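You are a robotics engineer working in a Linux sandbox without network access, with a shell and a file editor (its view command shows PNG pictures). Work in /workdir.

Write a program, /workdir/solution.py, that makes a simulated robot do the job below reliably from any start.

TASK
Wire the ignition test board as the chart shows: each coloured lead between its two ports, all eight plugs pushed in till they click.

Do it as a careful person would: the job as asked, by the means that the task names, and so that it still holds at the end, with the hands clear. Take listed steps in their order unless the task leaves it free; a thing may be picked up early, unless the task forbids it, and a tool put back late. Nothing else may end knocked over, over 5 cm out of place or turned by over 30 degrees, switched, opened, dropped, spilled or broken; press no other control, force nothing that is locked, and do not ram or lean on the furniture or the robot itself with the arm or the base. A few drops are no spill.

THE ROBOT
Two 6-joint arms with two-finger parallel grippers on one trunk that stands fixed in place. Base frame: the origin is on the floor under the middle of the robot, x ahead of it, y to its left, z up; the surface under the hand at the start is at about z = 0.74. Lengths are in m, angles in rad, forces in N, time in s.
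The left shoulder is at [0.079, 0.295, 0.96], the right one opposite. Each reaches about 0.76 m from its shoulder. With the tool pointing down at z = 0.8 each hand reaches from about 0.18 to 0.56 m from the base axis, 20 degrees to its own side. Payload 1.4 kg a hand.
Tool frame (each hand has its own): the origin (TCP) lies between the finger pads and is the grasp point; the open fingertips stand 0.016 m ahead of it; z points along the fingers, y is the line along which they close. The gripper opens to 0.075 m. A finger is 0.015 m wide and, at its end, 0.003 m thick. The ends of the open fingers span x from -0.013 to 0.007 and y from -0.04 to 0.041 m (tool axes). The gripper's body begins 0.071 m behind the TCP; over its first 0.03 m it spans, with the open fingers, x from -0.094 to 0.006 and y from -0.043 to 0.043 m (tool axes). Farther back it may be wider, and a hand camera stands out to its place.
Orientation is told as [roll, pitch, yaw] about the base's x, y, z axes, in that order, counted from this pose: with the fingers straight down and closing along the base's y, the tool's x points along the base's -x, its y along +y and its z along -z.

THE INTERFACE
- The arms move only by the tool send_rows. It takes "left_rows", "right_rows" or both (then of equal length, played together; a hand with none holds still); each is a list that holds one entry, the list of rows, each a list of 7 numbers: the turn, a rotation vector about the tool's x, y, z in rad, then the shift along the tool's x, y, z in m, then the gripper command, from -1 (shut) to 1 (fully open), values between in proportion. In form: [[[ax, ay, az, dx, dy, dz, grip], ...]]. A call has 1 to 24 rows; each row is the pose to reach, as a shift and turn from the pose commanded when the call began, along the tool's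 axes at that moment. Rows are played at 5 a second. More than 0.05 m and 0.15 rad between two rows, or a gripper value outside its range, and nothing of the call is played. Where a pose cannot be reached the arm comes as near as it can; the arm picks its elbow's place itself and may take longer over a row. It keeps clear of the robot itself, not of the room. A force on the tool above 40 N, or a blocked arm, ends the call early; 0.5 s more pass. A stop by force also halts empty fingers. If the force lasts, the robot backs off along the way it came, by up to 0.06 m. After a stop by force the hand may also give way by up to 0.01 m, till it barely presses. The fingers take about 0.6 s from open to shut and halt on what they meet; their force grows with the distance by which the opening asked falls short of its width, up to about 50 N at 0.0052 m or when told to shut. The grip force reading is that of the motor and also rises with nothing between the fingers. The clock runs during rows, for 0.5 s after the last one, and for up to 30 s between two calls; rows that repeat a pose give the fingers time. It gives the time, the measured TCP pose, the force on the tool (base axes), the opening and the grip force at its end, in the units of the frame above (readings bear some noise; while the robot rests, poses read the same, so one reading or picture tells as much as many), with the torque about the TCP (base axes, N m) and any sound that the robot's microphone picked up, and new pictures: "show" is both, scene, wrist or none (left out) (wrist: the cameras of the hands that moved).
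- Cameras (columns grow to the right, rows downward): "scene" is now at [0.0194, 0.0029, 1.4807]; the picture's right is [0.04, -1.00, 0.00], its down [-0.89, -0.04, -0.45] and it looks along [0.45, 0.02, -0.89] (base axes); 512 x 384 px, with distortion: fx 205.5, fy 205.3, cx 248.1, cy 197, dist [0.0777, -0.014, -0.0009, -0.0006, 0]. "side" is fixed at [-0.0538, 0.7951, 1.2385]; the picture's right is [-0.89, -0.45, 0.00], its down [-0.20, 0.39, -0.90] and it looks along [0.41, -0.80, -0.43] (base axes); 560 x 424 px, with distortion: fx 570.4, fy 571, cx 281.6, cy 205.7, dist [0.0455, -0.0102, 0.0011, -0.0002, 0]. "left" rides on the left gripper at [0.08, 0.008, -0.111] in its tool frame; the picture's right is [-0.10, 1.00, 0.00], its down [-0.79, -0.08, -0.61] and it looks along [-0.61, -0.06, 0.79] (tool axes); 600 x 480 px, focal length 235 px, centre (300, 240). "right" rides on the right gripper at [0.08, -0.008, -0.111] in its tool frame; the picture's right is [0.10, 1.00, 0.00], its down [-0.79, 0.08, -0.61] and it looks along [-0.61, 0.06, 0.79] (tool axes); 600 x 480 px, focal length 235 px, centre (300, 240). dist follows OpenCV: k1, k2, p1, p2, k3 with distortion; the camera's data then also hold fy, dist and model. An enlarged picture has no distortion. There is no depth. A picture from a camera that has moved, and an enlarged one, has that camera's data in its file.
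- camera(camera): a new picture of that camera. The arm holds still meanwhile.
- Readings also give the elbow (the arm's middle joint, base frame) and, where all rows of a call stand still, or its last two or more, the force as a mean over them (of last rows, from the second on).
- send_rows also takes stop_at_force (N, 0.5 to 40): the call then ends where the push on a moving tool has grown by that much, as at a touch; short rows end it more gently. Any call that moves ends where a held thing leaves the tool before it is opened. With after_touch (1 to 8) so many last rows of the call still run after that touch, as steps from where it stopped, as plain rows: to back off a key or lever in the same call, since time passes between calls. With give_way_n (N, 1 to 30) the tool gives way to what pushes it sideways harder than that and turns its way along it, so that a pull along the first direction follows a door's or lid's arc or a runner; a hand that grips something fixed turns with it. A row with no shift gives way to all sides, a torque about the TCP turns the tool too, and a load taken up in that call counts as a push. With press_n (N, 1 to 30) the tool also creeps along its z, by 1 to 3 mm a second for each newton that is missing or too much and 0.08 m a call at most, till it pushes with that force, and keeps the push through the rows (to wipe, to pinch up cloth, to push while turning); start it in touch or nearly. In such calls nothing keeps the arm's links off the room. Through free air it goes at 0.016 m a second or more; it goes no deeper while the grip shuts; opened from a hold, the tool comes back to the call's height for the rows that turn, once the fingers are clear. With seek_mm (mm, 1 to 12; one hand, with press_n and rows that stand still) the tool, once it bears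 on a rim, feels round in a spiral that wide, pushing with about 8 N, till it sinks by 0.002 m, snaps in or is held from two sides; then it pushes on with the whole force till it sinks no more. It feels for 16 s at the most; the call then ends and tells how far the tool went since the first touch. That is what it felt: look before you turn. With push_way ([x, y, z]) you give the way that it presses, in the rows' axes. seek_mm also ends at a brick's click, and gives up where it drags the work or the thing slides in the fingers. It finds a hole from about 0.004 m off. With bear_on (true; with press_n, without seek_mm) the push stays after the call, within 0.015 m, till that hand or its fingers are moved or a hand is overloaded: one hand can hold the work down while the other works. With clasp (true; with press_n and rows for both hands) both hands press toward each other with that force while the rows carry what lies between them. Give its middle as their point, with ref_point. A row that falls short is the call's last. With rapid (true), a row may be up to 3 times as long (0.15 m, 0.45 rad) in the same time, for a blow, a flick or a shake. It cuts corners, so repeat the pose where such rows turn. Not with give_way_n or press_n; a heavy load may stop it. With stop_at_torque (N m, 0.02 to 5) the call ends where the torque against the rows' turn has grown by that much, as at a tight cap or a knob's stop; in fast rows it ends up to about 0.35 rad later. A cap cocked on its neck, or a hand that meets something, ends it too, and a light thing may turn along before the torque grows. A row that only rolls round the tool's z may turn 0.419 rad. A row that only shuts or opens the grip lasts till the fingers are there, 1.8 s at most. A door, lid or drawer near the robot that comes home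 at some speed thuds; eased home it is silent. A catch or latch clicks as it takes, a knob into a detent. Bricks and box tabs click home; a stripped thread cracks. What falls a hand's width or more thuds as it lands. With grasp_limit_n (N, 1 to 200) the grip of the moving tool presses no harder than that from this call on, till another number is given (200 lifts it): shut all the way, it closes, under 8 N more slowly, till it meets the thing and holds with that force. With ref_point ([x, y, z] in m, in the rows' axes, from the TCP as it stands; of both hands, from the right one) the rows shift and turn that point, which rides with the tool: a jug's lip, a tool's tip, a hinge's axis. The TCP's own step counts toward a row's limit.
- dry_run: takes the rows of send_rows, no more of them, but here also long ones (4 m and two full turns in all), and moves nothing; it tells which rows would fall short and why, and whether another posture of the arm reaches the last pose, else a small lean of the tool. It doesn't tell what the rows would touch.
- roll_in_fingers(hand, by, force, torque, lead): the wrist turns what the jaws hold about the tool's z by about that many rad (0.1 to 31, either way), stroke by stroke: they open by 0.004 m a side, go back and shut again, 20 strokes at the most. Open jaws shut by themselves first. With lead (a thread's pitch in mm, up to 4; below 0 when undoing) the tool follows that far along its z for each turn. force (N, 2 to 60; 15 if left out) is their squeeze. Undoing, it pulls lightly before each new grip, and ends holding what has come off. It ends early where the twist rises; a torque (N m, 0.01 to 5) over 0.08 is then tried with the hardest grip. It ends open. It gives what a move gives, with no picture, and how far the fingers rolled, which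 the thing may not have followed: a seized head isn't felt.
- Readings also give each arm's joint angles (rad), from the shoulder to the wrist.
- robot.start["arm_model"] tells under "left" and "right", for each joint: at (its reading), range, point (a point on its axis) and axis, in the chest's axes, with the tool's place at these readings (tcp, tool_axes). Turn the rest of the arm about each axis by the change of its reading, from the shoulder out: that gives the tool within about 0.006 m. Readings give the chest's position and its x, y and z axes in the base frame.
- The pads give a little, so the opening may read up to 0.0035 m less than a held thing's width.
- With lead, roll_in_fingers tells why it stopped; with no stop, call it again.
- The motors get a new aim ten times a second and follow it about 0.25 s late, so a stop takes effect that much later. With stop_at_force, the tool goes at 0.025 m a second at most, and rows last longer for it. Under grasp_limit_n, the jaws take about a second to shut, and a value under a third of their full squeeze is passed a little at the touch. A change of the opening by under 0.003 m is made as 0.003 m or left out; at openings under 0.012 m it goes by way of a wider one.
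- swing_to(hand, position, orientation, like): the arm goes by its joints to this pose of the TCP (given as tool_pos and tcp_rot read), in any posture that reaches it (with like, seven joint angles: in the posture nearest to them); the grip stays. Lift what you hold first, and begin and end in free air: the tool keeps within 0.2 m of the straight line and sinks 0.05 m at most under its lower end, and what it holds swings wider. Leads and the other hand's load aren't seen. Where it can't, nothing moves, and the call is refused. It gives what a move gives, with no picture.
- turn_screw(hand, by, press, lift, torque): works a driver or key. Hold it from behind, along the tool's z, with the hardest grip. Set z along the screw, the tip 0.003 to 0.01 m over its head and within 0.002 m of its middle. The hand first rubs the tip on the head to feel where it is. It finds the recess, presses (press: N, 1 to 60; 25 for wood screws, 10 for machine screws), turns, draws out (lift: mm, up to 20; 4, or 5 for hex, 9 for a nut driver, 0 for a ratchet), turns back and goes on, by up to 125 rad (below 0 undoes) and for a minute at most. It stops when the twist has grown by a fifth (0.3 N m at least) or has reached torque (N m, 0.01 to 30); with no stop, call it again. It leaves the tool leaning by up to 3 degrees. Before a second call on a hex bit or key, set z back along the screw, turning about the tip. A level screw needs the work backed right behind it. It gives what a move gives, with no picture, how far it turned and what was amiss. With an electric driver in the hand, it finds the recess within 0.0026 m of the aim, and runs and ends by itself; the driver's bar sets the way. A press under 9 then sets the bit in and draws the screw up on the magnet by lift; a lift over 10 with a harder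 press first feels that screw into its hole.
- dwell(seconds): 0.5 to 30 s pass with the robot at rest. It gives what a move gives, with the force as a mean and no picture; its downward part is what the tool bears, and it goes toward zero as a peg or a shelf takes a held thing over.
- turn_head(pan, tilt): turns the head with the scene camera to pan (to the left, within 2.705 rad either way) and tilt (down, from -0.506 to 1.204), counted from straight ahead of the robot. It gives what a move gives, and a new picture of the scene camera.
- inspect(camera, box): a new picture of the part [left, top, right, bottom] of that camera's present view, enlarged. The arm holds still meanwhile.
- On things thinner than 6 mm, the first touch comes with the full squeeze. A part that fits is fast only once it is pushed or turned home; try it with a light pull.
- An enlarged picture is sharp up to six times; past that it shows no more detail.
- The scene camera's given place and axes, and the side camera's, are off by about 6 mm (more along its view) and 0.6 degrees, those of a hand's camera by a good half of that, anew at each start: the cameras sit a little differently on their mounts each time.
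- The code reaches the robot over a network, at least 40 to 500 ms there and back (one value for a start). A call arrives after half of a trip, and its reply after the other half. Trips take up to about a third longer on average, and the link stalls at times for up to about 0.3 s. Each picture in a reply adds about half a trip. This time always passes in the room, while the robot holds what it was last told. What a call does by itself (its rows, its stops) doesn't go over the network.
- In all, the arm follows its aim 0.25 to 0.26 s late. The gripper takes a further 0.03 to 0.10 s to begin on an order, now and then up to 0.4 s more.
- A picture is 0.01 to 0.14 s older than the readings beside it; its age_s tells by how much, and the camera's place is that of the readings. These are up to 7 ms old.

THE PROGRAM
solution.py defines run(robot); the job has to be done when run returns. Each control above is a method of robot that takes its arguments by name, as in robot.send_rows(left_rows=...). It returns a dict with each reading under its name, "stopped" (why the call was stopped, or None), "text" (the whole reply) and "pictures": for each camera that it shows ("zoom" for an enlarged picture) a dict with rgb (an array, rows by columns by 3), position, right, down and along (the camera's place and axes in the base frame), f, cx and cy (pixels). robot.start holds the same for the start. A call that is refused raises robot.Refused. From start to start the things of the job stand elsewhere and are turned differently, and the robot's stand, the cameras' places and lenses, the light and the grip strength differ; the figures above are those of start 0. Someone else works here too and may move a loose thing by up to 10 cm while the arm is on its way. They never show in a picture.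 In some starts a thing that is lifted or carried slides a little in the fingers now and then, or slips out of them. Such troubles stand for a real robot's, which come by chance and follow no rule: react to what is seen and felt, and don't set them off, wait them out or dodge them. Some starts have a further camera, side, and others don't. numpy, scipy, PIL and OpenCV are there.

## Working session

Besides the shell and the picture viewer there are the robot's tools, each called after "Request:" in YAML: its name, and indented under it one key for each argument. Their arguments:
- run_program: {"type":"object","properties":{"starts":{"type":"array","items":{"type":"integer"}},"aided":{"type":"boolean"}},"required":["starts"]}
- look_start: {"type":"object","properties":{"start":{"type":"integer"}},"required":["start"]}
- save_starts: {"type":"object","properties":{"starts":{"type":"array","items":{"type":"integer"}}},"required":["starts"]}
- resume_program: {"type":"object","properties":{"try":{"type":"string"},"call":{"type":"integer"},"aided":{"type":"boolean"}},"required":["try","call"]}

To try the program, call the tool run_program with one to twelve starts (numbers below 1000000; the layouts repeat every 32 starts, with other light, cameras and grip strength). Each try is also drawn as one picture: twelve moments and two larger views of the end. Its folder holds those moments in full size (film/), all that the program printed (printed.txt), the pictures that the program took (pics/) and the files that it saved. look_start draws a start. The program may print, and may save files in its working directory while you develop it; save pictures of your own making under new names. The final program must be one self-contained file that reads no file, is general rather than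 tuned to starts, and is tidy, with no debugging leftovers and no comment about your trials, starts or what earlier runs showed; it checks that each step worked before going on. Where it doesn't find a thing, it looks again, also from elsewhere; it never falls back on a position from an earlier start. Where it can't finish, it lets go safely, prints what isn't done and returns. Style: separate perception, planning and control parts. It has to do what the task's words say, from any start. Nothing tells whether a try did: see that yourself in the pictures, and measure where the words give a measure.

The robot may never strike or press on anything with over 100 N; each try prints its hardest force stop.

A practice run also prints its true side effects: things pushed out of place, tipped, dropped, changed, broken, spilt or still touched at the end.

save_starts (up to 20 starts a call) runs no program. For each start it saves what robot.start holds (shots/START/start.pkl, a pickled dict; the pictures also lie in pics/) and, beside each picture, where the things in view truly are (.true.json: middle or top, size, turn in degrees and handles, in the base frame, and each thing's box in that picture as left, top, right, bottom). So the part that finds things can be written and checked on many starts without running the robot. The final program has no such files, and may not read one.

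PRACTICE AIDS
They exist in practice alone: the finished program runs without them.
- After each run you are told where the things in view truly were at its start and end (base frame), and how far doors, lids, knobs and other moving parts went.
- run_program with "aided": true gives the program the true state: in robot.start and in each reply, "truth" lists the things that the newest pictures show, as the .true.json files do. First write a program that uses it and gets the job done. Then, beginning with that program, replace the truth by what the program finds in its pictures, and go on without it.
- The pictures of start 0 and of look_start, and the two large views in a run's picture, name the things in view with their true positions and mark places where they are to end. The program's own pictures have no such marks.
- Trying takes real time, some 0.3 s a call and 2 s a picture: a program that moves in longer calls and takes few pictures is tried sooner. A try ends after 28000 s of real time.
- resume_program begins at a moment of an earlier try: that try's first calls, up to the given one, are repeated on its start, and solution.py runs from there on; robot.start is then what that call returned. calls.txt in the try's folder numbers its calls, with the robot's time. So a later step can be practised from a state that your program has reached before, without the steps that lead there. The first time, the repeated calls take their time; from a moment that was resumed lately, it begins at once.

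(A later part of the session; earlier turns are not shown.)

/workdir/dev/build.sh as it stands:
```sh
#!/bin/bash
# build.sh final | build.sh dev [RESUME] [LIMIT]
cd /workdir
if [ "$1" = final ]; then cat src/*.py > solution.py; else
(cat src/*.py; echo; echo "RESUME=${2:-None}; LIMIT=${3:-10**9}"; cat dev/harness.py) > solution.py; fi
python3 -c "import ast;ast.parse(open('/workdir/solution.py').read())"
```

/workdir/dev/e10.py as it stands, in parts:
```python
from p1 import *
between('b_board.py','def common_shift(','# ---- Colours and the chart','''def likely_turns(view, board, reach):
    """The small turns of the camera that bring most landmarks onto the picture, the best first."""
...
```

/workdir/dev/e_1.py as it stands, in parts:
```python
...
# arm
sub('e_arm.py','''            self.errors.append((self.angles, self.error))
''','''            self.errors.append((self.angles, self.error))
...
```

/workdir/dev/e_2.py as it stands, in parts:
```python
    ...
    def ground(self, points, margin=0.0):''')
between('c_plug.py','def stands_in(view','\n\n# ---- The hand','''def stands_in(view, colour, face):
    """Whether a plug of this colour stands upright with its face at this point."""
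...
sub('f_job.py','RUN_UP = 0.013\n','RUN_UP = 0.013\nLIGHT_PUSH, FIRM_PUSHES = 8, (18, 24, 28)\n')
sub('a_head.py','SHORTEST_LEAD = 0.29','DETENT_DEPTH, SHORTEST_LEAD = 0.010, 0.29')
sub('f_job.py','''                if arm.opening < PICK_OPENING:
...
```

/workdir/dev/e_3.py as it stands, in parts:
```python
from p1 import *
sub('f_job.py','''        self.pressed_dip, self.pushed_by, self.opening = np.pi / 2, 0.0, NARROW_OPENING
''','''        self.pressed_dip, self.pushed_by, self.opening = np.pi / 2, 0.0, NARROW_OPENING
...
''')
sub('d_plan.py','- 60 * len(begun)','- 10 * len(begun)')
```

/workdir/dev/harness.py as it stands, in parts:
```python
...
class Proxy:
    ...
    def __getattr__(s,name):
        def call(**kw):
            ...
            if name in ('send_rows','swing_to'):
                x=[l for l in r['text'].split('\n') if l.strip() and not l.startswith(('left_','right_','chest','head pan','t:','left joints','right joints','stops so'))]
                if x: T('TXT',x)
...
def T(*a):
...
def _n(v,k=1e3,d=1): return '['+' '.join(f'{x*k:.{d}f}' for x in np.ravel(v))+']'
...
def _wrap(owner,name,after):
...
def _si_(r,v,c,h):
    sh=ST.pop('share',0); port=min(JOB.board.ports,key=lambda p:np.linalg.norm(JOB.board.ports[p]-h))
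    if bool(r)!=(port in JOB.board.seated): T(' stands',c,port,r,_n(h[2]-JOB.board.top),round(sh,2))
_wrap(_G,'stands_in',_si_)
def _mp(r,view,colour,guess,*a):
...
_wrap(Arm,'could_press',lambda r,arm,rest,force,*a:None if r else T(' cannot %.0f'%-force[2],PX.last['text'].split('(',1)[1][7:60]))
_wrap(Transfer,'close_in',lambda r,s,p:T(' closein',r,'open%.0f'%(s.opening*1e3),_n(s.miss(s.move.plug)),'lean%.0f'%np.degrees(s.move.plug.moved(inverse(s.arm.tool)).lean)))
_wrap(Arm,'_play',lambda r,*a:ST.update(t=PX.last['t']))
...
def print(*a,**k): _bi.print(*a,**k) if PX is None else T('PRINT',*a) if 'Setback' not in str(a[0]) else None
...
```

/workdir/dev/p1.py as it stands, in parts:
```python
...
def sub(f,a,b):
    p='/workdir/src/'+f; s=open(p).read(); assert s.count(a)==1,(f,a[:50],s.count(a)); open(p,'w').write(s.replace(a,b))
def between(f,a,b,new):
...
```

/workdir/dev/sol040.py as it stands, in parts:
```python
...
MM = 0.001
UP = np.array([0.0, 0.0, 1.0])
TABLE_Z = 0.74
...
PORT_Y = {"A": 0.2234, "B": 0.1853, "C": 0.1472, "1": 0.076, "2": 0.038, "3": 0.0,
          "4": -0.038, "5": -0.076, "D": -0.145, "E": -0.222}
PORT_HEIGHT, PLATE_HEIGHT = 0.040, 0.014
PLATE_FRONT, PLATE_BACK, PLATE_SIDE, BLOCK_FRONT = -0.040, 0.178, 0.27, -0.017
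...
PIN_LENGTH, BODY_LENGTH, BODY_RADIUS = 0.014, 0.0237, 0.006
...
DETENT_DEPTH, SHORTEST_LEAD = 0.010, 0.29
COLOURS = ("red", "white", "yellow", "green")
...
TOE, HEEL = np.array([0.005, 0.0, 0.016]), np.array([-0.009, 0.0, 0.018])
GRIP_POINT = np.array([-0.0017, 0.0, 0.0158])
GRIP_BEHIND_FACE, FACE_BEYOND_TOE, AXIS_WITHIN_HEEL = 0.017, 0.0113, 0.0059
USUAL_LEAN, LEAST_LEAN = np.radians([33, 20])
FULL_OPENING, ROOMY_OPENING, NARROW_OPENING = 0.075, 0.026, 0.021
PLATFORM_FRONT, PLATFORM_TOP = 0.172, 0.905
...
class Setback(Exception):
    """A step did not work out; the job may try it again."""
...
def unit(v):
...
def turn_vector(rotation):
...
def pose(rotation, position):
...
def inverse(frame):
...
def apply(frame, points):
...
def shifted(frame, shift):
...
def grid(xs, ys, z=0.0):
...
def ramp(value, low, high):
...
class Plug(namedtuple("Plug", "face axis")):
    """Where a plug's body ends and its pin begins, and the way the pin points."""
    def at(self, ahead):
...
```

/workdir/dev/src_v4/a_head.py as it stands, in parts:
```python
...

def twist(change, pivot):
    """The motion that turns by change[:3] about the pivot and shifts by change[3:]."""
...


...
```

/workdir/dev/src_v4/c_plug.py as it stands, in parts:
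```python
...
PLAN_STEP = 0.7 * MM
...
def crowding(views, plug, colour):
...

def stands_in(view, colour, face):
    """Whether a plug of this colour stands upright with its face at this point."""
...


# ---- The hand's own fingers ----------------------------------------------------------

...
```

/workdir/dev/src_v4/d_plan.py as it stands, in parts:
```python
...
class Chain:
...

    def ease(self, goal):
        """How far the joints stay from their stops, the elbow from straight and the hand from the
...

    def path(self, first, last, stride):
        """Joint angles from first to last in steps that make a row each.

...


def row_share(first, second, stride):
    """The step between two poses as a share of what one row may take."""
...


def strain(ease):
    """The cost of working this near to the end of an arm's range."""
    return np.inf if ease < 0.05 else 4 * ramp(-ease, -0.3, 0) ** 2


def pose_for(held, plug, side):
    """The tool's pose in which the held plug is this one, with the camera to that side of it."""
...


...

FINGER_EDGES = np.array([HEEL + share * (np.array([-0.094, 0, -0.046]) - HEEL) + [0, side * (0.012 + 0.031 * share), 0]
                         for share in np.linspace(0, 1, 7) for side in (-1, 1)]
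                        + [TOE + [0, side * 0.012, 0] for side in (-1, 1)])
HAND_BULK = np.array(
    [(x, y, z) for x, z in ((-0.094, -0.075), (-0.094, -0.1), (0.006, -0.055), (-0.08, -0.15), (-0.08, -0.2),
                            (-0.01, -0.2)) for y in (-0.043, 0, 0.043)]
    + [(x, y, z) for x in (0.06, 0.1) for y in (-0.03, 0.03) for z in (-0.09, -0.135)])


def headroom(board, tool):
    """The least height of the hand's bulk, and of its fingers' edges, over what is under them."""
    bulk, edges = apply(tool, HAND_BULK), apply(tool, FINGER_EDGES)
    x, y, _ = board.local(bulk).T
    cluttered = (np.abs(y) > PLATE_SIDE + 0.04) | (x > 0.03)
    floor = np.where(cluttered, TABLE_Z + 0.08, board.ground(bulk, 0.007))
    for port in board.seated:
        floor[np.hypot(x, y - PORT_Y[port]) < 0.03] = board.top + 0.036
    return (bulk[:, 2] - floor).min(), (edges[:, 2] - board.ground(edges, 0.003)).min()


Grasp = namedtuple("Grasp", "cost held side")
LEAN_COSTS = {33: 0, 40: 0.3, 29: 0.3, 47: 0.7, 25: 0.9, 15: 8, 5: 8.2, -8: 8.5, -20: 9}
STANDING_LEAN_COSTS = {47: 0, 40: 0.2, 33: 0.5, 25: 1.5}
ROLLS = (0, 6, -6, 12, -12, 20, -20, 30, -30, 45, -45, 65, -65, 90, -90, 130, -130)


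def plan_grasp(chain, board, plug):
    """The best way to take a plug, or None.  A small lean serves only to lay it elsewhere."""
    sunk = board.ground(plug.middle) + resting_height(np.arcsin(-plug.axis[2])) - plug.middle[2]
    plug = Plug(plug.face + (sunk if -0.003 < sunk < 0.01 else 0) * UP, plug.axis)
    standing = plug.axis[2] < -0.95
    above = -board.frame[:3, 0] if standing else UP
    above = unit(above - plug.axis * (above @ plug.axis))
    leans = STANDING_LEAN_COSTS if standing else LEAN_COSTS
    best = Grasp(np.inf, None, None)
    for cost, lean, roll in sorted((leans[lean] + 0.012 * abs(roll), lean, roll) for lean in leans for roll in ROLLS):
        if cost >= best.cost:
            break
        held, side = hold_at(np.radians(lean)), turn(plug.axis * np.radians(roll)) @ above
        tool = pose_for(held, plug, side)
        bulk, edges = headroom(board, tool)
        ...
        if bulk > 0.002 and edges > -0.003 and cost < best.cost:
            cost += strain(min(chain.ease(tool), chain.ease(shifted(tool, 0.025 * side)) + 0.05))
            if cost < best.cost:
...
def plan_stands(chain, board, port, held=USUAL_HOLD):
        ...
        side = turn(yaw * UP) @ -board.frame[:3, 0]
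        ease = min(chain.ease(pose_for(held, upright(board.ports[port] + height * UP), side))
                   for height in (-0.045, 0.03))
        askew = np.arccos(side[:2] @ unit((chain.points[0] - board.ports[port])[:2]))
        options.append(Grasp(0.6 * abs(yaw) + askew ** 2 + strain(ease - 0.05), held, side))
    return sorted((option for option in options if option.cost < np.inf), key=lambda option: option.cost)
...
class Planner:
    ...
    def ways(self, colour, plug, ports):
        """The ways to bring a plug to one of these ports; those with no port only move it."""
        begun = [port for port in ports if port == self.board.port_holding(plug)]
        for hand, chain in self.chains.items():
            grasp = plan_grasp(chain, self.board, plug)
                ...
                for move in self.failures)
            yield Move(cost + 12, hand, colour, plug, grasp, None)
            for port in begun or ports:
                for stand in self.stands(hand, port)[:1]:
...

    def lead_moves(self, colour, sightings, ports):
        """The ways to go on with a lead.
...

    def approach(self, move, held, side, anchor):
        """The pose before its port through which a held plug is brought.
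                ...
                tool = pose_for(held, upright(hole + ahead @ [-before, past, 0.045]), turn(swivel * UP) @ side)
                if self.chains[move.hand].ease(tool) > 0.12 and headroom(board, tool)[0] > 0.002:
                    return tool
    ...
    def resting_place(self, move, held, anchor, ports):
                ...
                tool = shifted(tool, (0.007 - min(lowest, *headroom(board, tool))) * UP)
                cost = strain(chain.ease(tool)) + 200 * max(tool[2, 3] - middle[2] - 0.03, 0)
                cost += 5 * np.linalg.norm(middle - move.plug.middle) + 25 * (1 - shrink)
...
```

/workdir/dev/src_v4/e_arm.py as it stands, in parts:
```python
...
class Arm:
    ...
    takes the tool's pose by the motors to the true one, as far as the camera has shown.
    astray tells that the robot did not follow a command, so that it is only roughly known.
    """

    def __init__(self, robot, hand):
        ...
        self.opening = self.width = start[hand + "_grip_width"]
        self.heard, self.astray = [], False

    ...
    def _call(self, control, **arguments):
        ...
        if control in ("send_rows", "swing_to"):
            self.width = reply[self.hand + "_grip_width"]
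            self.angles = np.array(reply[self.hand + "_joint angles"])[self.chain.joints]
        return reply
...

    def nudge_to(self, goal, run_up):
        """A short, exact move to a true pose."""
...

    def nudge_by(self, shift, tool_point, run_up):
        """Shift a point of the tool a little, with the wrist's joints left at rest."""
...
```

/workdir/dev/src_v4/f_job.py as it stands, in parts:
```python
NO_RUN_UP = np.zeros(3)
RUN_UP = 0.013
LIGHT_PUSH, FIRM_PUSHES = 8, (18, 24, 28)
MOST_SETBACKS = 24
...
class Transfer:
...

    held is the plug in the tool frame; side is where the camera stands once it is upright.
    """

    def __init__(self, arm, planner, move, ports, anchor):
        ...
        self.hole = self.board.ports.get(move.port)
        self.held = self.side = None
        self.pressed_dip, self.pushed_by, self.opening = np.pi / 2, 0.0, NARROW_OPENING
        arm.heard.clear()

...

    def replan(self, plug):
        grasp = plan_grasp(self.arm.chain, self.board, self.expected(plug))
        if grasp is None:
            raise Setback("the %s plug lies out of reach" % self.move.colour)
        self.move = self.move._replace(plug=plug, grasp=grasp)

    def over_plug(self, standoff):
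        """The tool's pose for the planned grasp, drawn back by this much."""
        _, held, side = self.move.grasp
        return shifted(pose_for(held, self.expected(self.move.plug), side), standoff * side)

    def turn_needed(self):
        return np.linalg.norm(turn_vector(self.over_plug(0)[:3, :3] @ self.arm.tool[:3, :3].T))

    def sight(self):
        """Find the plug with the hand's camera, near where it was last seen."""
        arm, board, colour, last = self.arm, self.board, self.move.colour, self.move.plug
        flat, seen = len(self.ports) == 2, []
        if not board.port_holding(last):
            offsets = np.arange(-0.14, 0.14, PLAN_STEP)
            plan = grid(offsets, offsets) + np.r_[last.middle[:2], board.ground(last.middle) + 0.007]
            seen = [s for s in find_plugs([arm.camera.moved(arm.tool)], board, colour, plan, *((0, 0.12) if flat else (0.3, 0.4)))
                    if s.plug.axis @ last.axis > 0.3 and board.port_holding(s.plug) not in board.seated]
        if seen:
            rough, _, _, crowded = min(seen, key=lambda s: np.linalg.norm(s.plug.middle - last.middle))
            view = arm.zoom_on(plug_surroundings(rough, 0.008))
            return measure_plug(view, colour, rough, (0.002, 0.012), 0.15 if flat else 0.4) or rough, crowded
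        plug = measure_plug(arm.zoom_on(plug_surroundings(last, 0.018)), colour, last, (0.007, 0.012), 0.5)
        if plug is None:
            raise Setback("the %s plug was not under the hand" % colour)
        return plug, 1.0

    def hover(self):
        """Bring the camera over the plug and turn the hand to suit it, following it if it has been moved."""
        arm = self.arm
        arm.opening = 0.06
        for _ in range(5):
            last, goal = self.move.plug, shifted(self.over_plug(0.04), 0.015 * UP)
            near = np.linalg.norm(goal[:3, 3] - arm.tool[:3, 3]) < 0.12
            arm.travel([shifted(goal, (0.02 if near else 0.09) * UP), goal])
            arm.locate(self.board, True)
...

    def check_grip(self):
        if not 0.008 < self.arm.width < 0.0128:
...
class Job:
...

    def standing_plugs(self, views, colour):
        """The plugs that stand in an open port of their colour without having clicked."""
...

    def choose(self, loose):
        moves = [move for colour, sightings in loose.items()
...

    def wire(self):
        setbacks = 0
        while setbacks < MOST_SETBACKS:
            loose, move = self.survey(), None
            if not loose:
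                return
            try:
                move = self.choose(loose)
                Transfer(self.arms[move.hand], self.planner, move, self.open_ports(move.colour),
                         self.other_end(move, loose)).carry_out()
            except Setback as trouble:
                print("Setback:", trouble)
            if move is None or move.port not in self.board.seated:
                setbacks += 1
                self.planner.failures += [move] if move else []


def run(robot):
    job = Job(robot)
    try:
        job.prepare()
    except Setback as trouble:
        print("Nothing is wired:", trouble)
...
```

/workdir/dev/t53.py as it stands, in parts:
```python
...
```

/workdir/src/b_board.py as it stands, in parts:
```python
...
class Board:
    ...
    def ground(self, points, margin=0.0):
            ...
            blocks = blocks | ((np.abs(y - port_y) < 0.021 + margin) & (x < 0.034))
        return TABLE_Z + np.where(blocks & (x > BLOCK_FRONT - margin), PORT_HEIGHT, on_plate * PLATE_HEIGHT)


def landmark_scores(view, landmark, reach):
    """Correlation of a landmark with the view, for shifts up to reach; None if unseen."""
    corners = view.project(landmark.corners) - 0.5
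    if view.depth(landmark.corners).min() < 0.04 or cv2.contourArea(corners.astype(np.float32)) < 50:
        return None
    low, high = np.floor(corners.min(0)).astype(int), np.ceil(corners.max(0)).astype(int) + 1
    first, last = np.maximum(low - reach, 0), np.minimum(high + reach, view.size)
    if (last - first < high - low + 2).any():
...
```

```bash
cd /workdir/dev; cat > e11.py <<'E'
from p1 import *
# ---- board
sub('b_board.py','''on_plate * PLATE_HEIGHT)
''','''on_plate * PLATE_HEIGHT)

    def obstacles(self, points, margin):
        """As ground, with the seated plugs and the parts that stand behind the ports."""
        x, y, _ = self.local(points).T
        heights = np.where(x > 0.035, self.top + 0.015, self.ground(points, margin))
        for port in self.seated:
            heights[np.hypot(x, y - PORT_Y[port]) < 0.012 + 2 * margin] = self.top + 0.042
        return heights
''')
# ---- perception
between('c_plug.py','def stands_in(','# ---- The hand','''def standing_score(view, colour, face):
    """How clearly a plug of this colour stands upright with its face at this point; over 1 if it does."""
    aside = unit(np.cross(UP, face - view.eye))
    body = grid(np.arange(2, 22) * MM, np.arange(-3, 4) * MM)[..., :2] @ [UP, aside] + face
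    if colour != "white":
        return view.sample(view.tint(colour), body).mean() / 0.65
    return match_edges(view, Plug(face, -UP), lambda plug: np.r_[
        (plug.face - face) / [0.0005, 0.0005, 0.001], (plug.axis + UP) / 0.02], reaches=(0.7, 0.4))[1] / 0.37


''')
# ---- planning
between('d_plan.py','    def ease(self, goal):','    def path(','')
sub('d_plan.py','''def strain(ease):
    """The cost of working this near to the end of an arm's range."""
    return np.inf if ease < 0.05 else 4 * ramp(-ease, -0.3, 0) ** 2


''','')
between('d_plan.py','FINGER_EDGES = np.array(','Grasp = namedtuple','''FINGER_EDGES = np.array(
    [HEEL + share * (np.array([-0.094, 0, -0.046]) - HEEL) + [0, side * (0.012 + 0.031 * share), 0]
     for share in np.linspace(0, 1, 13) for side in (-1, 1)] + [TOE + [0, side * 0.012, 0] for side in (-1, 1)])
HAND_BULK = np.array(
    [(x, y, z) for x, z in ((-0.094, -0.075), (-0.094, -0.1), (0.006, -0.055), (-0.08, -0.15), (-0.08, -0.2),
                            (-0.01, -0.2)) for y in (-0.043, 0, 0.043)]
    + [(x, y, z) for x in (0.06, 0.1) for y in (-0.03, 0.03) for z in (-0.09, -0.135)])
WRIST_MOTOR_LENGTH, WRIST_MOTOR_RADIUS = 0.06, 0.034


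def headroom(board, tool):
    """The least height of the hand's bulk, and of its fingers' edges, over what is under them.

    The edges are allowed for a tilt that is a little off.  Other things stand beside the board.
    """
    bulk, edges = apply(tool, HAND_BULK), apply(tool, FINGER_EDGES)
    beside = np.abs(board.local(bulk)[:, 1]) > PLATE_SIDE + 0.04
    floor = np.where(beside, TABLE_Z + 0.08, board.obstacles(bulk, 0.008))
    allowance = 0.045 * np.maximum(HEEL[0] - FINGER_EDGES[:, 0], 0) + board.obstacles(edges, 0.006)
    return (bulk[:, 2] - floor).min(), (edges[:, 2] - allowance).min()


def ease(chain, board, goal):
    """How far the joints stay from their stops, the elbow from straight, the hand from the robot's own
    platform and the wrist's motor from the board in this true pose; below zero if it is out of reach."""
    angles, miss = chain.solve(shifted(goal, -chain.offset), chain.home)
    if miss > 1e-3:
        return -miss
    _, (_, shoulder, elbow, wrist, motor, _), axes = chain.forward(angles)
    bend = np.arccos(np.clip(unit(elbow - shoulder) @ unit(wrist - elbow), -1, 1))
    underside = (motor + chain.offset + np.outer([0, 0.5, 1], WRIST_MOTOR_LENGTH * axes[4])
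                 - WRIST_MOTOR_RADIUS * unit(UP - axes[4] * axes[4, 2]))
    x, _, z = apply(goal, np.r_[HAND_BULK, FINGER_EDGES]).T
    room = min(*np.maximum(x - PLATFORM_FRONT, z - PLATFORM_TOP), *(underside[:, 2] - board.obstacles(underside, 0.02)))
    return min(*(angles - chain.limits[:, 0]), *(chain.limits[:, 1] - angles), max(bend - 0.42, 0), 8 * room)


def strain(slack):
    """The cost of working with so little ease."""
    return np.inf if slack < 0.05 else 4 * ramp(-slack, -0.3, 0) ** 2


''')
sub('d_plan.py','''LEAN_COSTS = {33: 0, 40: 0.3, 29: 0.3, 47: 0.7, 25: 0.9, 15: 8, 5: 8.2, -8: 8.5, -20: 9}''','''LEAN_COSTS = {33: 0, 36: 0.1, 31: 0.15, 40: 0.3, 28: 0.4, 47: 0.7, 25: 0.9, 15: 8, 5: 8.2, -8: 8.5, -20: 9}''')
sub('d_plan.py','def plan_grasp(chain, board, plug):','def plan_grasp(chain, board, plug, most_lean=np.pi):')
sub('d_plan.py','''    leans = STANDING_LEAN_COSTS if standing else LEAN_COSTS
''','''    leans = {lean: cost for lean, cost in (STANDING_LEAN_COSTS if standing else LEAN_COSTS).items()
             if np.radians(lean) < most_lean}
''')
sub('d_plan.py','min(chain.ease(tool), chain.ease(shifted(tool, 0.025 * side)) + 0.05)','min(ease(chain, board, tool), ease(chain, board, shifted(tool, 0.025 * side)) + 0.05)')
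sub('d_plan.py','''        ease = min(chain.ease(pose_for(held, upright(board.ports[port] + height * UP), side))
                   for height in (-0.045, 0.03))''','''        slack = min(ease(chain, board, pose_for(held, upright(board.ports[port] + height * UP), side))
                    for height in (-0.045, 0.03))''')
sub('d_plan.py','strain(ease - 0.05)','strain(slack - 0.05)')
sub('d_plan.py','self.chains[move.hand].ease(tool) > 0.12','ease(self.chains[move.hand], board, tool) > 0.12')
sub('d_plan.py','strain(chain.ease(tool))','strain(ease(chain, board, tool))')
between('d_plan.py','    def lead_moves(','    def approach(','''    def corrected(self, colour, sighting):
        """A sighting with the plug as a hand's camera saw it from near, if a try has failed there."""
        for move in reversed(self.failures):
            if move.colour == colour and np.linalg.norm(move.plug.middle - sighting.plug.middle) < 0.015:
                return sighting._replace(plug=move.plug)
        return sighting

    def shove(self, move, free_end):
        """What speaks against a move in which the stiff lead pushes its free end along the table."""
        start, end = self.board.local([move.plug.middle, free_end])[:, 1]
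        way, span = np.sign(end - start), np.linalg.norm(free_end - move.plug.middle) - 0.1
        push = max(span - way * (end - PORT_Y[move.port]), 0)
        return 25 * push + 120 * np.clip(way * end + push - 0.24, 0, push)

    def lead_moves(self, colour, sightings, ports):
        """The ways to go on with a lead.

        One that is begun is finished first.  Else it should lie on top, have its ports near
        together and be taken so that its other end is drawn after it rather than pushed.
        """
        if len(ports) == 1:
            rank = -30
        else:
            covered = len(sightings) < 2 or sightings[0].strand != sightings[1].strand
            rank = 6 * covered + 20 * abs(PORT_Y[ports[0]] - PORT_Y[ports[1]])
            if len(sightings) == 2:
                self.lengths.setdefault(colour, np.linalg.norm(sightings[0].plug.middle - sightings[1].plug.middle))
        for sighting in sightings:
            ends = [other.plug.middle for other in sightings if other is not sighting]
            ends.append(sighting.plug.at(-self.lengths.get(colour, SHORTEST_LEAD)))
            for move in self.ways(colour, sighting.plug, ports):
                cost = move.cost + rank + 5 * sighting.crowding
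                if move.port and len(ports) == 2 and not self.board.port_holding(move.plug):
                    cost += self.shove(move, ends[0])
                yield move._replace(cost=cost)

''')
# ---- arm
sub('e_arm.py','''    astray tells that the robot did not follow a command, so that it is only roughly known.
''','''    astray tells that the robot did not follow a command, so that it is only roughly known;
    leaning that the arm itself touched something in its last move.
''')
sub('e_arm.py','self.heard, self.astray = [], False','self.heard, self.astray, self.leaning = [], False, False')
sub('e_arm.py','''            self.width = reply[self.hand + "_grip_width"]
''','''            self.width, self.leaning = reply[self.hand + "_grip_width"], "leant" in reply["text"]
''')
between('e_arm.py','    def nudge_to(','    def nudge_by(','''    def wrist_turn(self, goal):
        """How far the wrist's joints have to turn for this true pose."""
        return np.abs(self._angles_for(goal, self.angles) - self.angles)[3:].max()

    def nudge_to(self, goal, run_up, short=np.zeros(3)):
        """A short, exact move to a true pose, or so much short of it with the wrist already set for it."""
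        self._nudge(self._angles_for(goal, self.angles) + self._arm_motion(short, GRIP_POINT), GRIP_POINT, run_up)

''')
# ---- transfer
sub('f_job.py','(18, 24, 28)','(22, 26, 28)')
sub('f_job.py','''    held is the plug in the tool frame; side is where the camera stands once it is upright.
''','''    held is the plug in the tool frame; side is where the camera stands once it is upright.
    free_wrist holds the wrist's joints as they stood before the hand came down.
''')
sub('f_job.py','''        self.held = self.side = None
        self.pressed_dip, self.pushed_by, self.opening = np.pi / 2, 0.0, NARROW_OPENING
''','''        self.standing = self.board.port_holding(move.plug) is not None
        self.held = self.side = self.free_wrist = None
        self.pressed_dip, self.pushed_by, self.most_lean, self.opening = np.pi / 2, 0.0, np.pi, NARROW_OPENING
''')
between('f_job.py','    def replan(','    def check_grip(','''    def replan(self, plug):
        grasp = plan_grasp(self.arm.chain, self.board, self.expected(plug), self.most_lean)
        self.move = self.move._replace(plug=plug, grasp=grasp or self.move.grasp)
        if grasp is None:
            raise Setback("the %s plug lies out of reach" % self.move.colour)

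    def over_plug(self, standoff):
        """The tool's pose for the planned grasp, drawn back by this much."""
        _, held, side = self.move.grasp
        return shifted(pose_for(held, self.expected(self.move.plug), side), standoff * side)

    def sight(self):
        """Find the plug with the hand's camera, near where it was last seen; also gives its crowding."""
        arm, board, colour, last = self.arm, self.board, self.move.colour, self.move.plug
        flat, offsets = len(self.ports) == 2, np.arange(-0.14, 0.14, PLAN_STEP)
        plan = grid(offsets, offsets) + np.r_[last.middle[:2], board.ground(last.middle) + 0.007]
        seen = find_plugs([arm.camera.moved(arm.tool)], board, colour, plan, *((0, 0.12) if flat else (0.3, 0.4)))
        seen = [(np.linalg.norm(s.plug.middle - last.middle) + 0.1 * (s.plug.axis @ last.axis < 0.3), s)
                for s in seen if board.port_holding(s.plug) not in board.seated]
        distance, sighting = min(seen, key=lambda item: item[0], default=(np.inf, None))
        if distance < 0.14:
            view, slack = arm.zoom_on(plug_surroundings(sighting.plug, 0.008)), 0.15 if flat else 0.4
            return measure_plug(view, colour, sighting.plug, (0.002, 0.012), slack) or sighting.plug, sighting.crowding
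        plug = measure_plug(arm.zoom_on(plug_surroundings(last, 0.018)), colour, last, (0.007, 0.012), 0.5)
        if plug is None:
            raise Setback("the %s plug was not under the hand" % colour)
        return plug, 1.0

    def hover(self):
        """Bring the camera over the plug and turn the hand to suit it, following it if it has been moved."""
        arm = self.arm
        arm.opening = 0.06
        for _ in range(5):
            last, goal = self.move.plug, shifted(self.over_plug(0.04), 0.015 * UP)
            near = np.linalg.norm(goal[:3, 3] - arm.tool[:3, 3]) < 0.12
            arm.travel([shifted(goal, (0.02 if near else 0.09) * UP), goal])
            arm.locate(self.board, True)
            plug, crowded = (last, 0.0) if self.standing else self.sight()
            self.replan(plug)
            goal, self.free_wrist = self.over_plug(0), arm.angles[3:]
            if np.linalg.norm(plug.middle - last.middle) < 0.03 and row_turn(arm.tool, goal) < 0.3:
                self.opening = ROOMY_OPENING if abs(goal[2, 1]) < 0.13 and crowded < 0.2 else NARROW_OPENING
                return
        raise Setback("the %s plug does not stay put" % self.move.colour)

    def step_in(self, standoff):
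        """Move the open fingers to this distance over the plug, and look at it again.

        The hand turns only while it is well off the table.  Gives how far the wrist has since
        given way, which it does where the hand bears on something.
        """
        arm, (_, held, side), plug = self.arm, self.move.grasp, self.move.plug
        aloft = standoff > 0.02
        arm.opening = 0.04 if aloft else self.opening
        if aloft and arm.wrist_turn(self.over_plug(0)) > 0.025:
            arm.nudge_to(self.over_plug(0), RUN_UP * side, standoff * side)
            self.free_wrist = arm.angles[3:]
        else:
            arm.nudge_by(apply(self.over_plug(standoff), held.grip) - apply(arm.tool, held.grip), held.grip,
                         RUN_UP * side if standoff > 0 else NO_RUN_UP)
        if self.standing:
            self.locate()
        else:
            view = arm.zoom_on(plug_surroundings(plug, 0.006))
            plug = (measure_plug(view, self.move.colour, plug, (0.0015, 0.002), 0.15)
                    or measure_plug(view, self.move.colour, plug, (0.006, 0.008), 0.4))
            if plug is None:
                raise Setback("lost sight of the %s plug" % self.move.colour)
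            self.move = self.move._replace(plug=plug)
        given = np.inf if arm.leaning else np.abs(arm.angles[3:] - self.free_wrist).max()
        if standoff > 0 and given < TOUCHING:
            arm.learn()
        return given

    def miss(self, plug):
        """How far this plug is from its place between the fingers: ahead, aside and below."""
        held = self.move.grasp.held
        offset = apply(inverse(self.arm.tool), plug.grip) - held.grip
        return np.array([held.axis, [0, 1, 0], -held.camera_side]) @ offset

    def descend(self, room):
        """Lower the open fingers round the plug, looking after each step, till they are there or held up.

        Gives how far the plug was pushed ahead in the step that brought them down.
        """
        for standoff, tolerances in ((0.024, (0.006, 0.006, 0.008)), (0.009, (0.003, 0.45 * room, 0.005))):
            for _ in range(3):
                if self.step_in(standoff) > HELD_UP:
                    return 0.0
                if (np.abs(self.miss(self.expected(self.move.plug)) - [0, 0, standoff]) < tolerances).all():
                    break
        pushes = []
        for most_gap in (0.0015, 0.003, MOST_GAP):
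            given = self.step_in(-0.002)
            ahead, aside, gap = self.miss(self.move.plug)
            pushes, self.pushed_by = pushes + [self.pushed_by + ahead], 0.0
            there = gap < (MOST_GAP if given > TOUCHING else most_gap) and abs(ahead) < 0.0045
            if there or given > HELD_UP or abs(aside) > room + 0.001:
                break
        return pushes[0]

    def close_in(self, particular):
        """Bring the open fingers round the plug and tell whether they can take it; if not, learn from it."""
        room, lean = self.opening / 2 - BODY_RADIUS, self.move.grasp.held.lean
        pushed_by = self.descend(room)
        plug = self.move.plug
        (ahead, aside, gap), lying = self.miss(plug), plug.moved(inverse(self.arm.tool))
        least_lean = min(lean - 0.08, LEAST_LEAN + 0.04) - 0.2 * (not particular)
        if (gap < MOST_GAP and abs(aside) < room + 0.001 and -0.0045 < ahead < (0.0045 if particular else 0.0065)
                and abs(lying.axis[1]) < 0.45 and lying.lean > least_lean):
            return True
        if gap > MOST_GAP and abs(aside) < room + 0.001 and lying.lean > lean - 0.04:
            self.most_lean = lean - 0.06
        if len(self.ports) == 1 and plug.axis[2] > -0.8:
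            self.pressed_dip, self.pushed_by = np.arcsin(-plug.axis[2]), np.clip(pushed_by, 0, 0.008)
        return False

    def pick(self):
        """Take the plug and lift it, unless it already stands in its port."""
        arm = self.arm
        for particular in (True, True, False):
            self.hover()
            if self.close_in(particular):
                break
            arm.withdraw([0.035 * self.move.grasp.side])
            self.replan(self.move.plug)
        else:
            raise Setback("could not get the fingers round the %s plug" % self.move.colour)
        lying = self.move.plug.moved(inverse(arm.tool))
        axis = unit(lying.axis * [1, 0, 1])
        arm.grip(0.0)
        self.check_grip()
        self.held = Plug(lying.grip * [1, 0, 1] + GRIP_BEHIND_FACE * axis, axis)
        if self.standing:
            self.side = unit(self.move.grasp.side * [1, 1, 0])
            self.locate()
        else:
            arm.withdraw([0.05 * UP], 0.02)
        self.check_hold()

''')
sub('f_job.py','''RUN_UP = 0.013
''','''RUN_UP, MOST_GAP = 0.013, 0.0046
TOUCHING, HELD_UP = 0.018, 0.032
''')
between('d_plan.py','def row_share(','def pose_for(','''def row_turn(first, second):
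    return np.linalg.norm(turn_vector(first[:3, :3].T @ second[:3, :3]))


def row_share(first, second, stride):
    """The step between two poses as a share of what one row may take."""
    return max(np.linalg.norm(second[:3, 3] - first[:3, 3]) / stride, row_turn(first, second) / 0.14)


''')
sub('d_plan.py','''            yield Move(cost + 12, hand, colour, plug, grasp, None)
            for port in begun or ports:''','''            if not begun:
                yield Move(cost + 12, hand, colour, plug, grasp, None)
            for port in begun or ports:''')
between('f_job.py','    def standing_plugs(','    def choose(','''    def hand_views(self):
        """Pictures of the board and the table before it, taken from above by the hands' cameras."""
        views = []
        for arm in self.arms.values():
            middle = 0.15 * np.sign(arm.chain.points[0, 1])
            try:
                arm.travel([pose(np.diag([-1.0, 1.0, -1.0]), self.board.point([-0.11, middle, 0.17]))])
                arm.locate(self.board, True)
                views += [arm.zoom_on(self.board.point(grid(xs, [middle - 0.17, middle + 0.17], -PORT_HEIGHT)))
                          for xs in ((-0.24, -0.08), (-0.12, 0.1))]
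            finally:
                park(arm)
        return views

    def standing_plugs(self, views, colour, least_score):
        """The plugs that seem to stand in an open port of their colour without having clicked."""
        holes = [self.board.ports[port] for port in self.open_ports(colour)]
        return [Sighting(Plug(hole + 0.0055 * UP, -UP), 1.0, None, 0.0) for hole in holes if any(
            standing_score(clearest(views, hole), colour, hole + height * UP) > least_score
            for height in (0.0055, 0.011, 0.0))]

    def lying_plugs(self, views, colour, xs):
        """The plugs of a colour that lie in this strip of the table."""
        board = self.board
        plan = board.point(grid(np.arange(*xs, PLAN_STEP), np.arange(-0.35, 0.35, PLAN_STEP), 0.007 - PORT_HEIGHT))
        taken = [board.ports[port] + 0.012 * UP for port in board.seated]
        taken += [sighting.plug.middle for sighting in self.standing_plugs(views, colour, 1.0)]
        sightings = find_plugs(views, board, colour, plan, self.planner.usual_dip(colour, self.open_ports(colour)), 0.1)
        return [self.planner.corrected(colour, s) for s in sightings if all(
            np.linalg.norm(np.cross(middle - s.plug.middle, unit(s.plug.middle - clearest(views, middle).eye))) > 0.02
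            for middle in taken)]

    def loose_plugs(self, views, colour, xs, least_score=1.0):
        """The plugs of a colour that have yet to be seated."""
        lying = self.lying_plugs(views, colour, xs)
        return (lying + self.standing_plugs(views, colour, least_score))[:len(self.open_ports(colour))]

    def check_seated(self, views):
        """Count a port as open again if no plug shows in it and one too many lies loose."""
        for port in sorted(self.board.seated):
            hole, colour = self.board.ports[port], self.wires[port]
            if (standing_score(clearest(views, hole), colour, hole) < 1
                    and len(self.lying_plugs(views, colour, (-0.27, 0.04))) > len(self.open_ports(colour))):
                print("Port %s has lost its plug." % port)
                self.board.seated.remove(port)

    def survey(self):
        """Check the seated plugs, and find the others of each unfinished lead, looking again where need be."""
        views = self.head_views((-0.25, 0.05))
        self.check_seated(views)
        found = {colour: self.loose_plugs(views, colour, (-0.27, 0.04)) for colour in COLOURS if self.open_ports(colour)}
        if not all(found.values()):
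            behind = self.head_views((-0.06, 0.24))
            found = {colour: found[colour] or self.loose_plugs(behind, colour, (-0.04, 0.24)) for colour in found}
        if found and not any(found.values()):
            above = self.hand_views()
            found = {colour: self.loose_plugs(above, colour, (-0.27, 0.12))
                     or self.loose_plugs(views, colour, (-0.27, 0.04), 0.55) for colour in found}
        return found

''')
between('f_job.py','    def wire(self):','def run(robot)','''    def wire(self):
        setbacks = 0
        while setbacks < MOST_SETBACKS:
            transfer = None
            try:
                loose = self.survey()
                if not loose:
                    return
                move = self.choose(loose)
                transfer = Transfer(self.arms[move.hand], self.planner, move, self.open_ports(move.colour),
                                    self.other_end(move, loose))
                transfer.carry_out()
            except Setback as trouble:
                print("Setback:", trouble)
            if transfer is None:
                setbacks += 4
            elif transfer.move.port not in self.board.seated:
                setbacks += 1
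                self.planner.failures.append(transfer.move)


''')
E
python3 e11.py; cd ..; python3 - <<'E'
p='/workdir/dev/harness.py'; s=open(p).read()
s=s.replace("""    if bool(r)!=(port in JOB.board.seated): T(' stands',c,port,r,_n(h[2]-JOB.board.top),round(sh,2))
_wrap(_G,'stands_in',_si_)""","""    if (r>1)!=(port in JOB.board.seated): T(' stands',c,port,round(float(r),2),_n(h[2]-JOB.board.top))
_wrap(_G,'standing_score',_si_)
_wrap(Job,'hand_views',lambda r,j:T('HANDVIEWS'))""")
s=s.replace("""'lean%.0f'%np.degrees(s.move.plug.moved(inverse(s.arm.tool)).lean)))""","""'lean%.0f'%np.degrees(s.move.plug.moved(inverse(s.arm.tool)).lean),'given%.0f'%(1e3*np.abs(s.arm.angles[3:]-s.free_wrist).max())))""")
s=s.replace("'stops so'))]","'stops so','hardest'))]")
open(p,'w').write(s)
E
dev/build.sh dev None 800; python3 dev/lint.py; cat dev/plan_all.py | head -30
```

```text
undefined set()
unused set()
long [1143, 1277, 1666, 1735, 1861] 1918
import sys,time,pickle,json,glob; sys.path.insert(0,'/workdir')
import solution as S, numpy as np
W=dict(red='A2',white='C1',yellow='4E',green='5D')
for n in map(int,sys.argv[1:]):
    st=pickle.load(open(f'/workdir/shots/{n}/start.pkl','rb'))
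    class R: start=st
    arms={h:S.Arm(R,h) for h in ('left','right')}
    tr=[x for f in glob.glob(f'/workdir/shots/{n}/pics/*.true.json') for x in (lambda j: j if isinstance(j,list) else j.get('things',j))(json.load(open(f)))]
    d=[t['centre'] for t in tr if t['name']=='case dowel']; d=min(d,key=lambda c:c[1])
    fr=S.spot_board(S.View(st['pictures']['scene']))
    o=np.array([d[0]+.0935,d[1]-.335])
    if fr is not None and np.linalg.norm(fr[:2,3]-o)>.03: o=np.round((fr[:2,3]-[.4335,.065])/.05)*.05+[.4335,.065]
    B=S.Board.__new__(S.Board); B.frame=S.board_frame(*o,0); B.top=.78; B.seated=set(); B.ports={k:B.point([0,y,0]) for k,y in S.PORT_Y.items()}
    t0=time.time(); P=S.Planner({h:a.chain for h,a in arms.items()},B); s=f'{n} {o.round(2)}'
    for c,ports in W.items():
        ps=sorted({tuple(t['centre']) for t in tr if t['name']==c+' bullet plug'},key=lambda p:p[1])
        if len(ps)!=2: s+=f' | {c} {len(ps)}'; continue
        ps=np.array(ps); ax=S.unit(ps[1]-ps[0])
        sg=[S.Sighting(S.Plug(p+k*ax*.006,k*ax),1,0,0) for p,k in zip(ps,(-1,1))]
        m=min(P.lead_moves(c,sg,ports),key=lambda m:m.cost)
        s+=f' | {c[0]} {m.hand[0]} {"RL"[int(m.plug.axis[1]>0)]}>{m.port} {m.cost-20*abs(S.PORT_Y[ports[0]]-S.PORT_Y[ports[1]]):.1f} {np.degrees(m.grasp.held.lean):.0f}/{np.degrees(np.arccos(m.grasp.side[2])):.0f}'
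        if m.port:
            o2=[q.plug.middle for q in sg if q.plug is not m.plug][0]; tl=P.approach(m,S.USUAL_HOLD,P.stands[m.hand,m.port].side,o2); s+=' %.0f'%(B.local(S.USUAL_HOLD.moved(tl).tip)[0]*-1e3)
    print(s,f'{time.time()-t0:.0f}s', ''.join(p for p in 'AC1245DE' if P.stands['left',p] and P.stands['left',p].cost<2),''.join(p for p in 'AC1245DE' if P.stands['right',p] and P.stands['right',p].cost<2))
```

```bash
cd /workdir/dev; cat > e12.py <<'E'
from p1 import *
import re
for f in ('d_plan.py','f_job.py'):
    p='/workdir/src/'+f; s=open(p).read(); open(p,'w').write(s.replace('row_turn(','angle_between('))
sub('d_plan.py','''def angle_between(first, second):
    return np.linalg.norm(turn_vector(first[:3, :3].T @ second[:3, :3]))


''','')
sub('a_head.py','''def twist(change''','''def angle_between(first, second):
    return np.linalg.norm(turn_vector(first[:3, :3].T @ second[:3, :3]))


def twist(change''')
sub('d_plan.py','''        begun = [port for port in ports if port == self.board.port_holding(plug)]
''','''        begun = self.board.port_holding(plug)
''')
sub('d_plan.py','''            for port in begun or ports:
                for stand in self.stands(hand, port)[:1]:
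                    yield Move(cost + stand.cost - 10 * len(begun), hand, colour, plug, grasp, port)''','''            for port in [begun] if begun else ports:
                for stand in self.stands(hand, port)[:1]:
                    yield Move(cost + stand.cost - 10 * bool(begun), hand, colour, plug, grasp, port)''')
sub('d_plan.py','''        for sighting in sightings:
            ends =''','''        taken = [self.board.port_holding(sighting.plug) for sighting in sightings]
        for sighting in sightings:
            ends =''')
sub('d_plan.py','self.ways(colour, sighting.plug, ports):','self.ways(colour, sighting.plug, [port for port in ports if port not in taken]):')
sub('d_plan.py','len(ports) == 2 and not self.board.port_holding(move.plug):','len(ports) == 2 and not any(taken):')
E
python3 e12.py; cd ..; dev/build.sh final; python3 - <<'E'
p='/workdir/dev/plan_all.py'; s=open(p).read()
i=s.index("        if m.port:"); s=s[:i]+"""        if m.port:
            o2=[q.plug.middle for q in sg if q.plug is not m.plug][0]; s+=' s%.0f'%P.shove(m,o2)
    print(s,f'{time.time()-t0:.0f}s')
"""
open(p,'w').write(s)
E
export OMP_NUM_THREADS=1; ls shots | sort -n | tr '\n' ' '; (python3 dev/plan_all.py $(seq 0 15) > /tmp/a.txt & python3 dev/plan_all.py $(seq 16 31) > /tmp/b.txt; wait); cat /tmp/a.txt /tmp/b.txt
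```

```text
0 1 2 3 4 5 6 7 8 9 10 11 12 13 14 15 16 17 18 19 20 21 22 23 24 25 26 27 28 29 30 31 0 [0.43 0.06] | r l L>A 0.1 33/0 s0 | w l L>C 0.1 33/0 s0 | y r R>E 0.1 33/0 s0 | g r R>D 0.6 28/0 s0 3s
1 [0.53 0.01] | r l L>A 0.0 33/0 s0 | w l L>C 0.1 33/0 s0 | y r R>E 0.0 33/0 s0 | g r R>D 2.6 25/12 s0 4s
2 [0.53 0.06] | r l L>A 0.0 33/0 s0 | w l L>C 0.0 33/0 s0 | y r R>E 1.0 28/6 s0 | g r R>D 0.2 33/0 s0 4s
3 [0.43 0.01] | r l L>A 0.4 33/0 s0 | w l L>C 0.1 33/0 s0 | y r R>E 0.1 33/0 s0 | g r R>D 1.5 25/6 s0 3s
4 [0.78 0.12] | r l L>None 12.0 33/0 | w r R>None 12.0 33/0 | y r R>None 12.0 33/0 | g r R>None 12.0 33/0 4s
5 [0.48 0.06] | r l L>A 0.0 33/0 s0 | w l L>C 0.0 33/0 s0 | y r R>E 0.1 33/0 s0 | g r R>D 2.9 25/12 s0 4s
6 [ 0.48 -0.04] | r l L>A 0.1 33/0 s0 | w l L>C 0.7 28/0 s0 | y r R>E 0.0 33/0 s0 | g r R>D 0.1 33/0 s0 3s
7 [0.48 0.06] | r l L>A 0.0 33/0 s0 | w l L>C 0.0 33/0 s0 | y r R>E 0.1 33/0 s0 | g r R>D 1.5 25/6 s0 4s
8 [0.43 0.06] | r l L>A 0.1 33/0 s0 | w l L>C 2.2 33/6 s0 | y r R>E 0.1 33/0 s0 | g r R>D 0.2 33/0 s0 4s
9 [ 0.53 -0.04] | r l L>A 0.1 33/0 s0 | w l L>C 0.1 33/0 s0 | y r R>E 0.0 33/0 s0 | g r R>D 0.9 28/6 s0 4s
10 [0.48 0.01] | r l L>A 0.0 33/0 s0 | w l L>C 0.1 33/0 s0 | y r R>E 0.0 33/0 s0 | g r R>D 1.0 28/6 s0 3s
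11 [ 0.68 -0.04] | r l L>A 0.0 33/0 s0 | w l L>C 1.2 33/0 s1 | y r R>E 0.0 33/0 s0 | g r R>D 0.2 31/0 s0 4s
12 [ 0.78 -0.18] | r r R>None 12.9 28/6 | w r R>None 12.6 33/6 | y r R>None 12.0 33/0 | g r R>None 13.3 28/6 3s
13 [0.53 0.01] | r l L>A 0.0 33/0 s0 | w l L>C 0.1 33/0 s0 | y r R>E 0.0 33/0 s0 | g r R>D 1.5 25/6 s0 3s
14 [0.53 0.01] | r l L>A 0.0 33/0 s0 | w l L>C 0.5 28/0 s0 | y r R>E 0.0 33/0 s0 | g r R>D 1.5 25/6 s0 4s
15 [ 0.48 -0.04] | r l L>A 0.1 33/0 s0 | w l L>C 0.2 33/0 s0 | y r R>E 0.0 33/0 s0 | g r R>D 0.9 28/6 s0 3s
16 [ 0.78 -0.18] | r r R>None 12.0 33/0 | w r R>None 12.5 28/0 | y r R>None 12.2 31/0 | g r R>None 12.2 31/0 2s
17 [ 0.48 -0.04] | r l L>A 0.1 33/0 s0 | w l L>C 0.2 33/0 s0 | y r R>E 0.0 33/0 s0 | g r R>D 0.9 28/6 s0 3s
18 [0.48 0.01] | r l L>A 0.0 33/0 s0 | w l L>C 0.1 33/0 s0 | y r R>E 0.0 33/0 s0 | g r R>D 8.3 5/0 s0 3s
19 [0.53 0.01] | r l L>A 0.0 33/0 s0 | w l L>C 0.9 33/0 s1 | y r R>E 0.0 33/0 s0 | g r R>D 1.0 28/6 s0 4s
20 [0.53 0.06] | r l L>A 0.0 33/0 s0 | w l L>C 0.0 33/0 s0 | y r R>E 1.5 25/6 s0 | g r R>D 1.0 28/6 s0 4s
21 [0.43 0.06] | r l L>A 0.1 33/0 s0 | w l L>C 0.1 33/0 s0 | y r R>E 0.1 33/0 s0 | g r R>D 1.6 25/6 s0 3s
22 [0.48 0.01] | r l L>A 0.0 33/0 s0 | w l L>C 0.1 33/0 s0 | y r R>E 0.0 33/0 s0 | g r R>D 1.5 25/6 s0 3s
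23 [0.53 0.12] | r l L>A 0.0 33/0 s0 | w l L>C 0.0 33/0 s0 | y l R>4 1.3 33/0 s0 | g r R>D 2.7 25/12 s0 4s
24 [0.53 0.01] | r l L>A 0.0 33/0 s0 | w l L>C 0.7 33/0 s1 | y r R>E 0.0 33/0 s0 | g r R>D 0.1 33/0 s0 4s
25 [ 0.53 -0.09] | r l L>A 0.1 33/0 s0 | w l L>C 0.4 31/0 s0 | y r R>E 0.0 33/0 s0 | g r R>D 1.4 25/6 s0 4s
26 [0.53 0.06] | r l L>A 0.0 33/0 s0 | w l L>C 0.0 33/0 s0 | y r R>E 0.4 31/0 s0 | g r R>D 1.5 25/6 s0 4s
27 [0.53 0.06] | r l L>A 0.0 33/0 s0 | w l L>C 0.0 33/0 s0 | y r R>E 0.7 31/6 s0 | g r R>D 2.0 25/6 s0 4s
28 [ 0.68 -0.04] | r l L>A 0.0 33/0 s0 | w l L>C 1.1 33/0 s1 | y r R>E 0.1 33/0 s0 | g r R>D 0.5 28/0 s0 4s
29 [0.53 0.06] | r l L>A 0.0 33/0 s0 | w l L>C 0.0 33/0 s0 | y r R>E 0.1 33/0 s0 | g r R>D 2.3 25/12 s0 4s
30 [0.53 0.06] | r l L>A 0.0 33/0 s0 | w l L>C 0.5 33/0 s0 | y r R>E 0.3 31/0 s0 | g r R>D 2.3 25/12 s0 4s
31 [0.48 0.06] | r l L>A 0.0 33/0 s0 | w l L>C 0.0 33/0 s0 | y r R>E 0.5 28/0 s0 | g r R>D 1.5 25/6 s0 4s
```

```bash
cd /workdir; cat > dev/clicks.py <<'E'
import sys,subprocess,re,glob,collections
R=[]
for d in sum((sorted(glob.glob(f'/workdir/runs/{a}_*')) for a in sys.argv[1:]),[]):
    tag=d.split('/')[-1].replace('_start','.')
    for l in subprocess.run(['python3','/workdir/dev/tr.py',tag],capture_output=True,text=True).stdout.split('\n'):
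        m=re.search(r'@\d+\[(\S+),(\S+),L(\d+)\]',l); F=[int(x) for x in re.findall(r' F(\d+)s?[> ]',l+' ') if int(x)>8]
        if m and F: R.append((int(m[3]),int(m[1]),int(m[2]),'*' in l,F[-1],len(F),l.split()[2],' F8' not in l))
for st in (0,1):
  for lo,hi in ((0,26),(26,30),(30,34),(34,40),(40,70)):
    X=[r for r in R if lo<=r[0]<hi and r[7]==st]
    if X: print('standing' if st else 'lying',lo,hi,len(X),'noclick',sum(not r[3] for r in X),dict(collections.Counter(r[5] for r in X if r[3])))
for p in 'AC1245DE': X=[r for r in R if r[6][2]==p]; print(p,len(X),sum(not r[3] for r in X),end='; ')
E
python3 dev/clicks.py 040
```

```text
lying 0 26 10 noclick 1 {3: 1, 1: 7, 2: 1}
lying 26 30 15 noclick 4 {1: 8, 2: 3}
lying 30 34 24 noclick 3 {1: 14, 2: 6, 3: 1}
lying 34 40 45 noclick 5 {2: 16, 1: 24}
lying 40 70 1 noclick 0 {2: 1}
standing 26 30 1 noclick 0 {2: 1}
standing 30 34 1 noclick 0 {1: 1}
standing 40 70 6 noclick 1 {2: 3, 1: 2}
A 13 2; C 13 0; 1 14 3; 2 12 2; 4 10 0; 5 15 3; D 13 2; E 13 2; 
```

```bash
cd /workdir; dev/build.sh dev None 800; python3 dev/t53.py 040.23 2>&1 | tail -5 | cut -c1-200
```

```text
 13  plug [-200.0 179.3 -33.3] hd92 dip0 sh0.87 truth-err[0.4 0.2 0.7] dip0 miss [-1.2 -6.6 -57.9]
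 13  replan lean33 roll-0 c0.0
 13 ended
seated 0 calls 14 setbacks 0 rests 0
8.138537883758545
```

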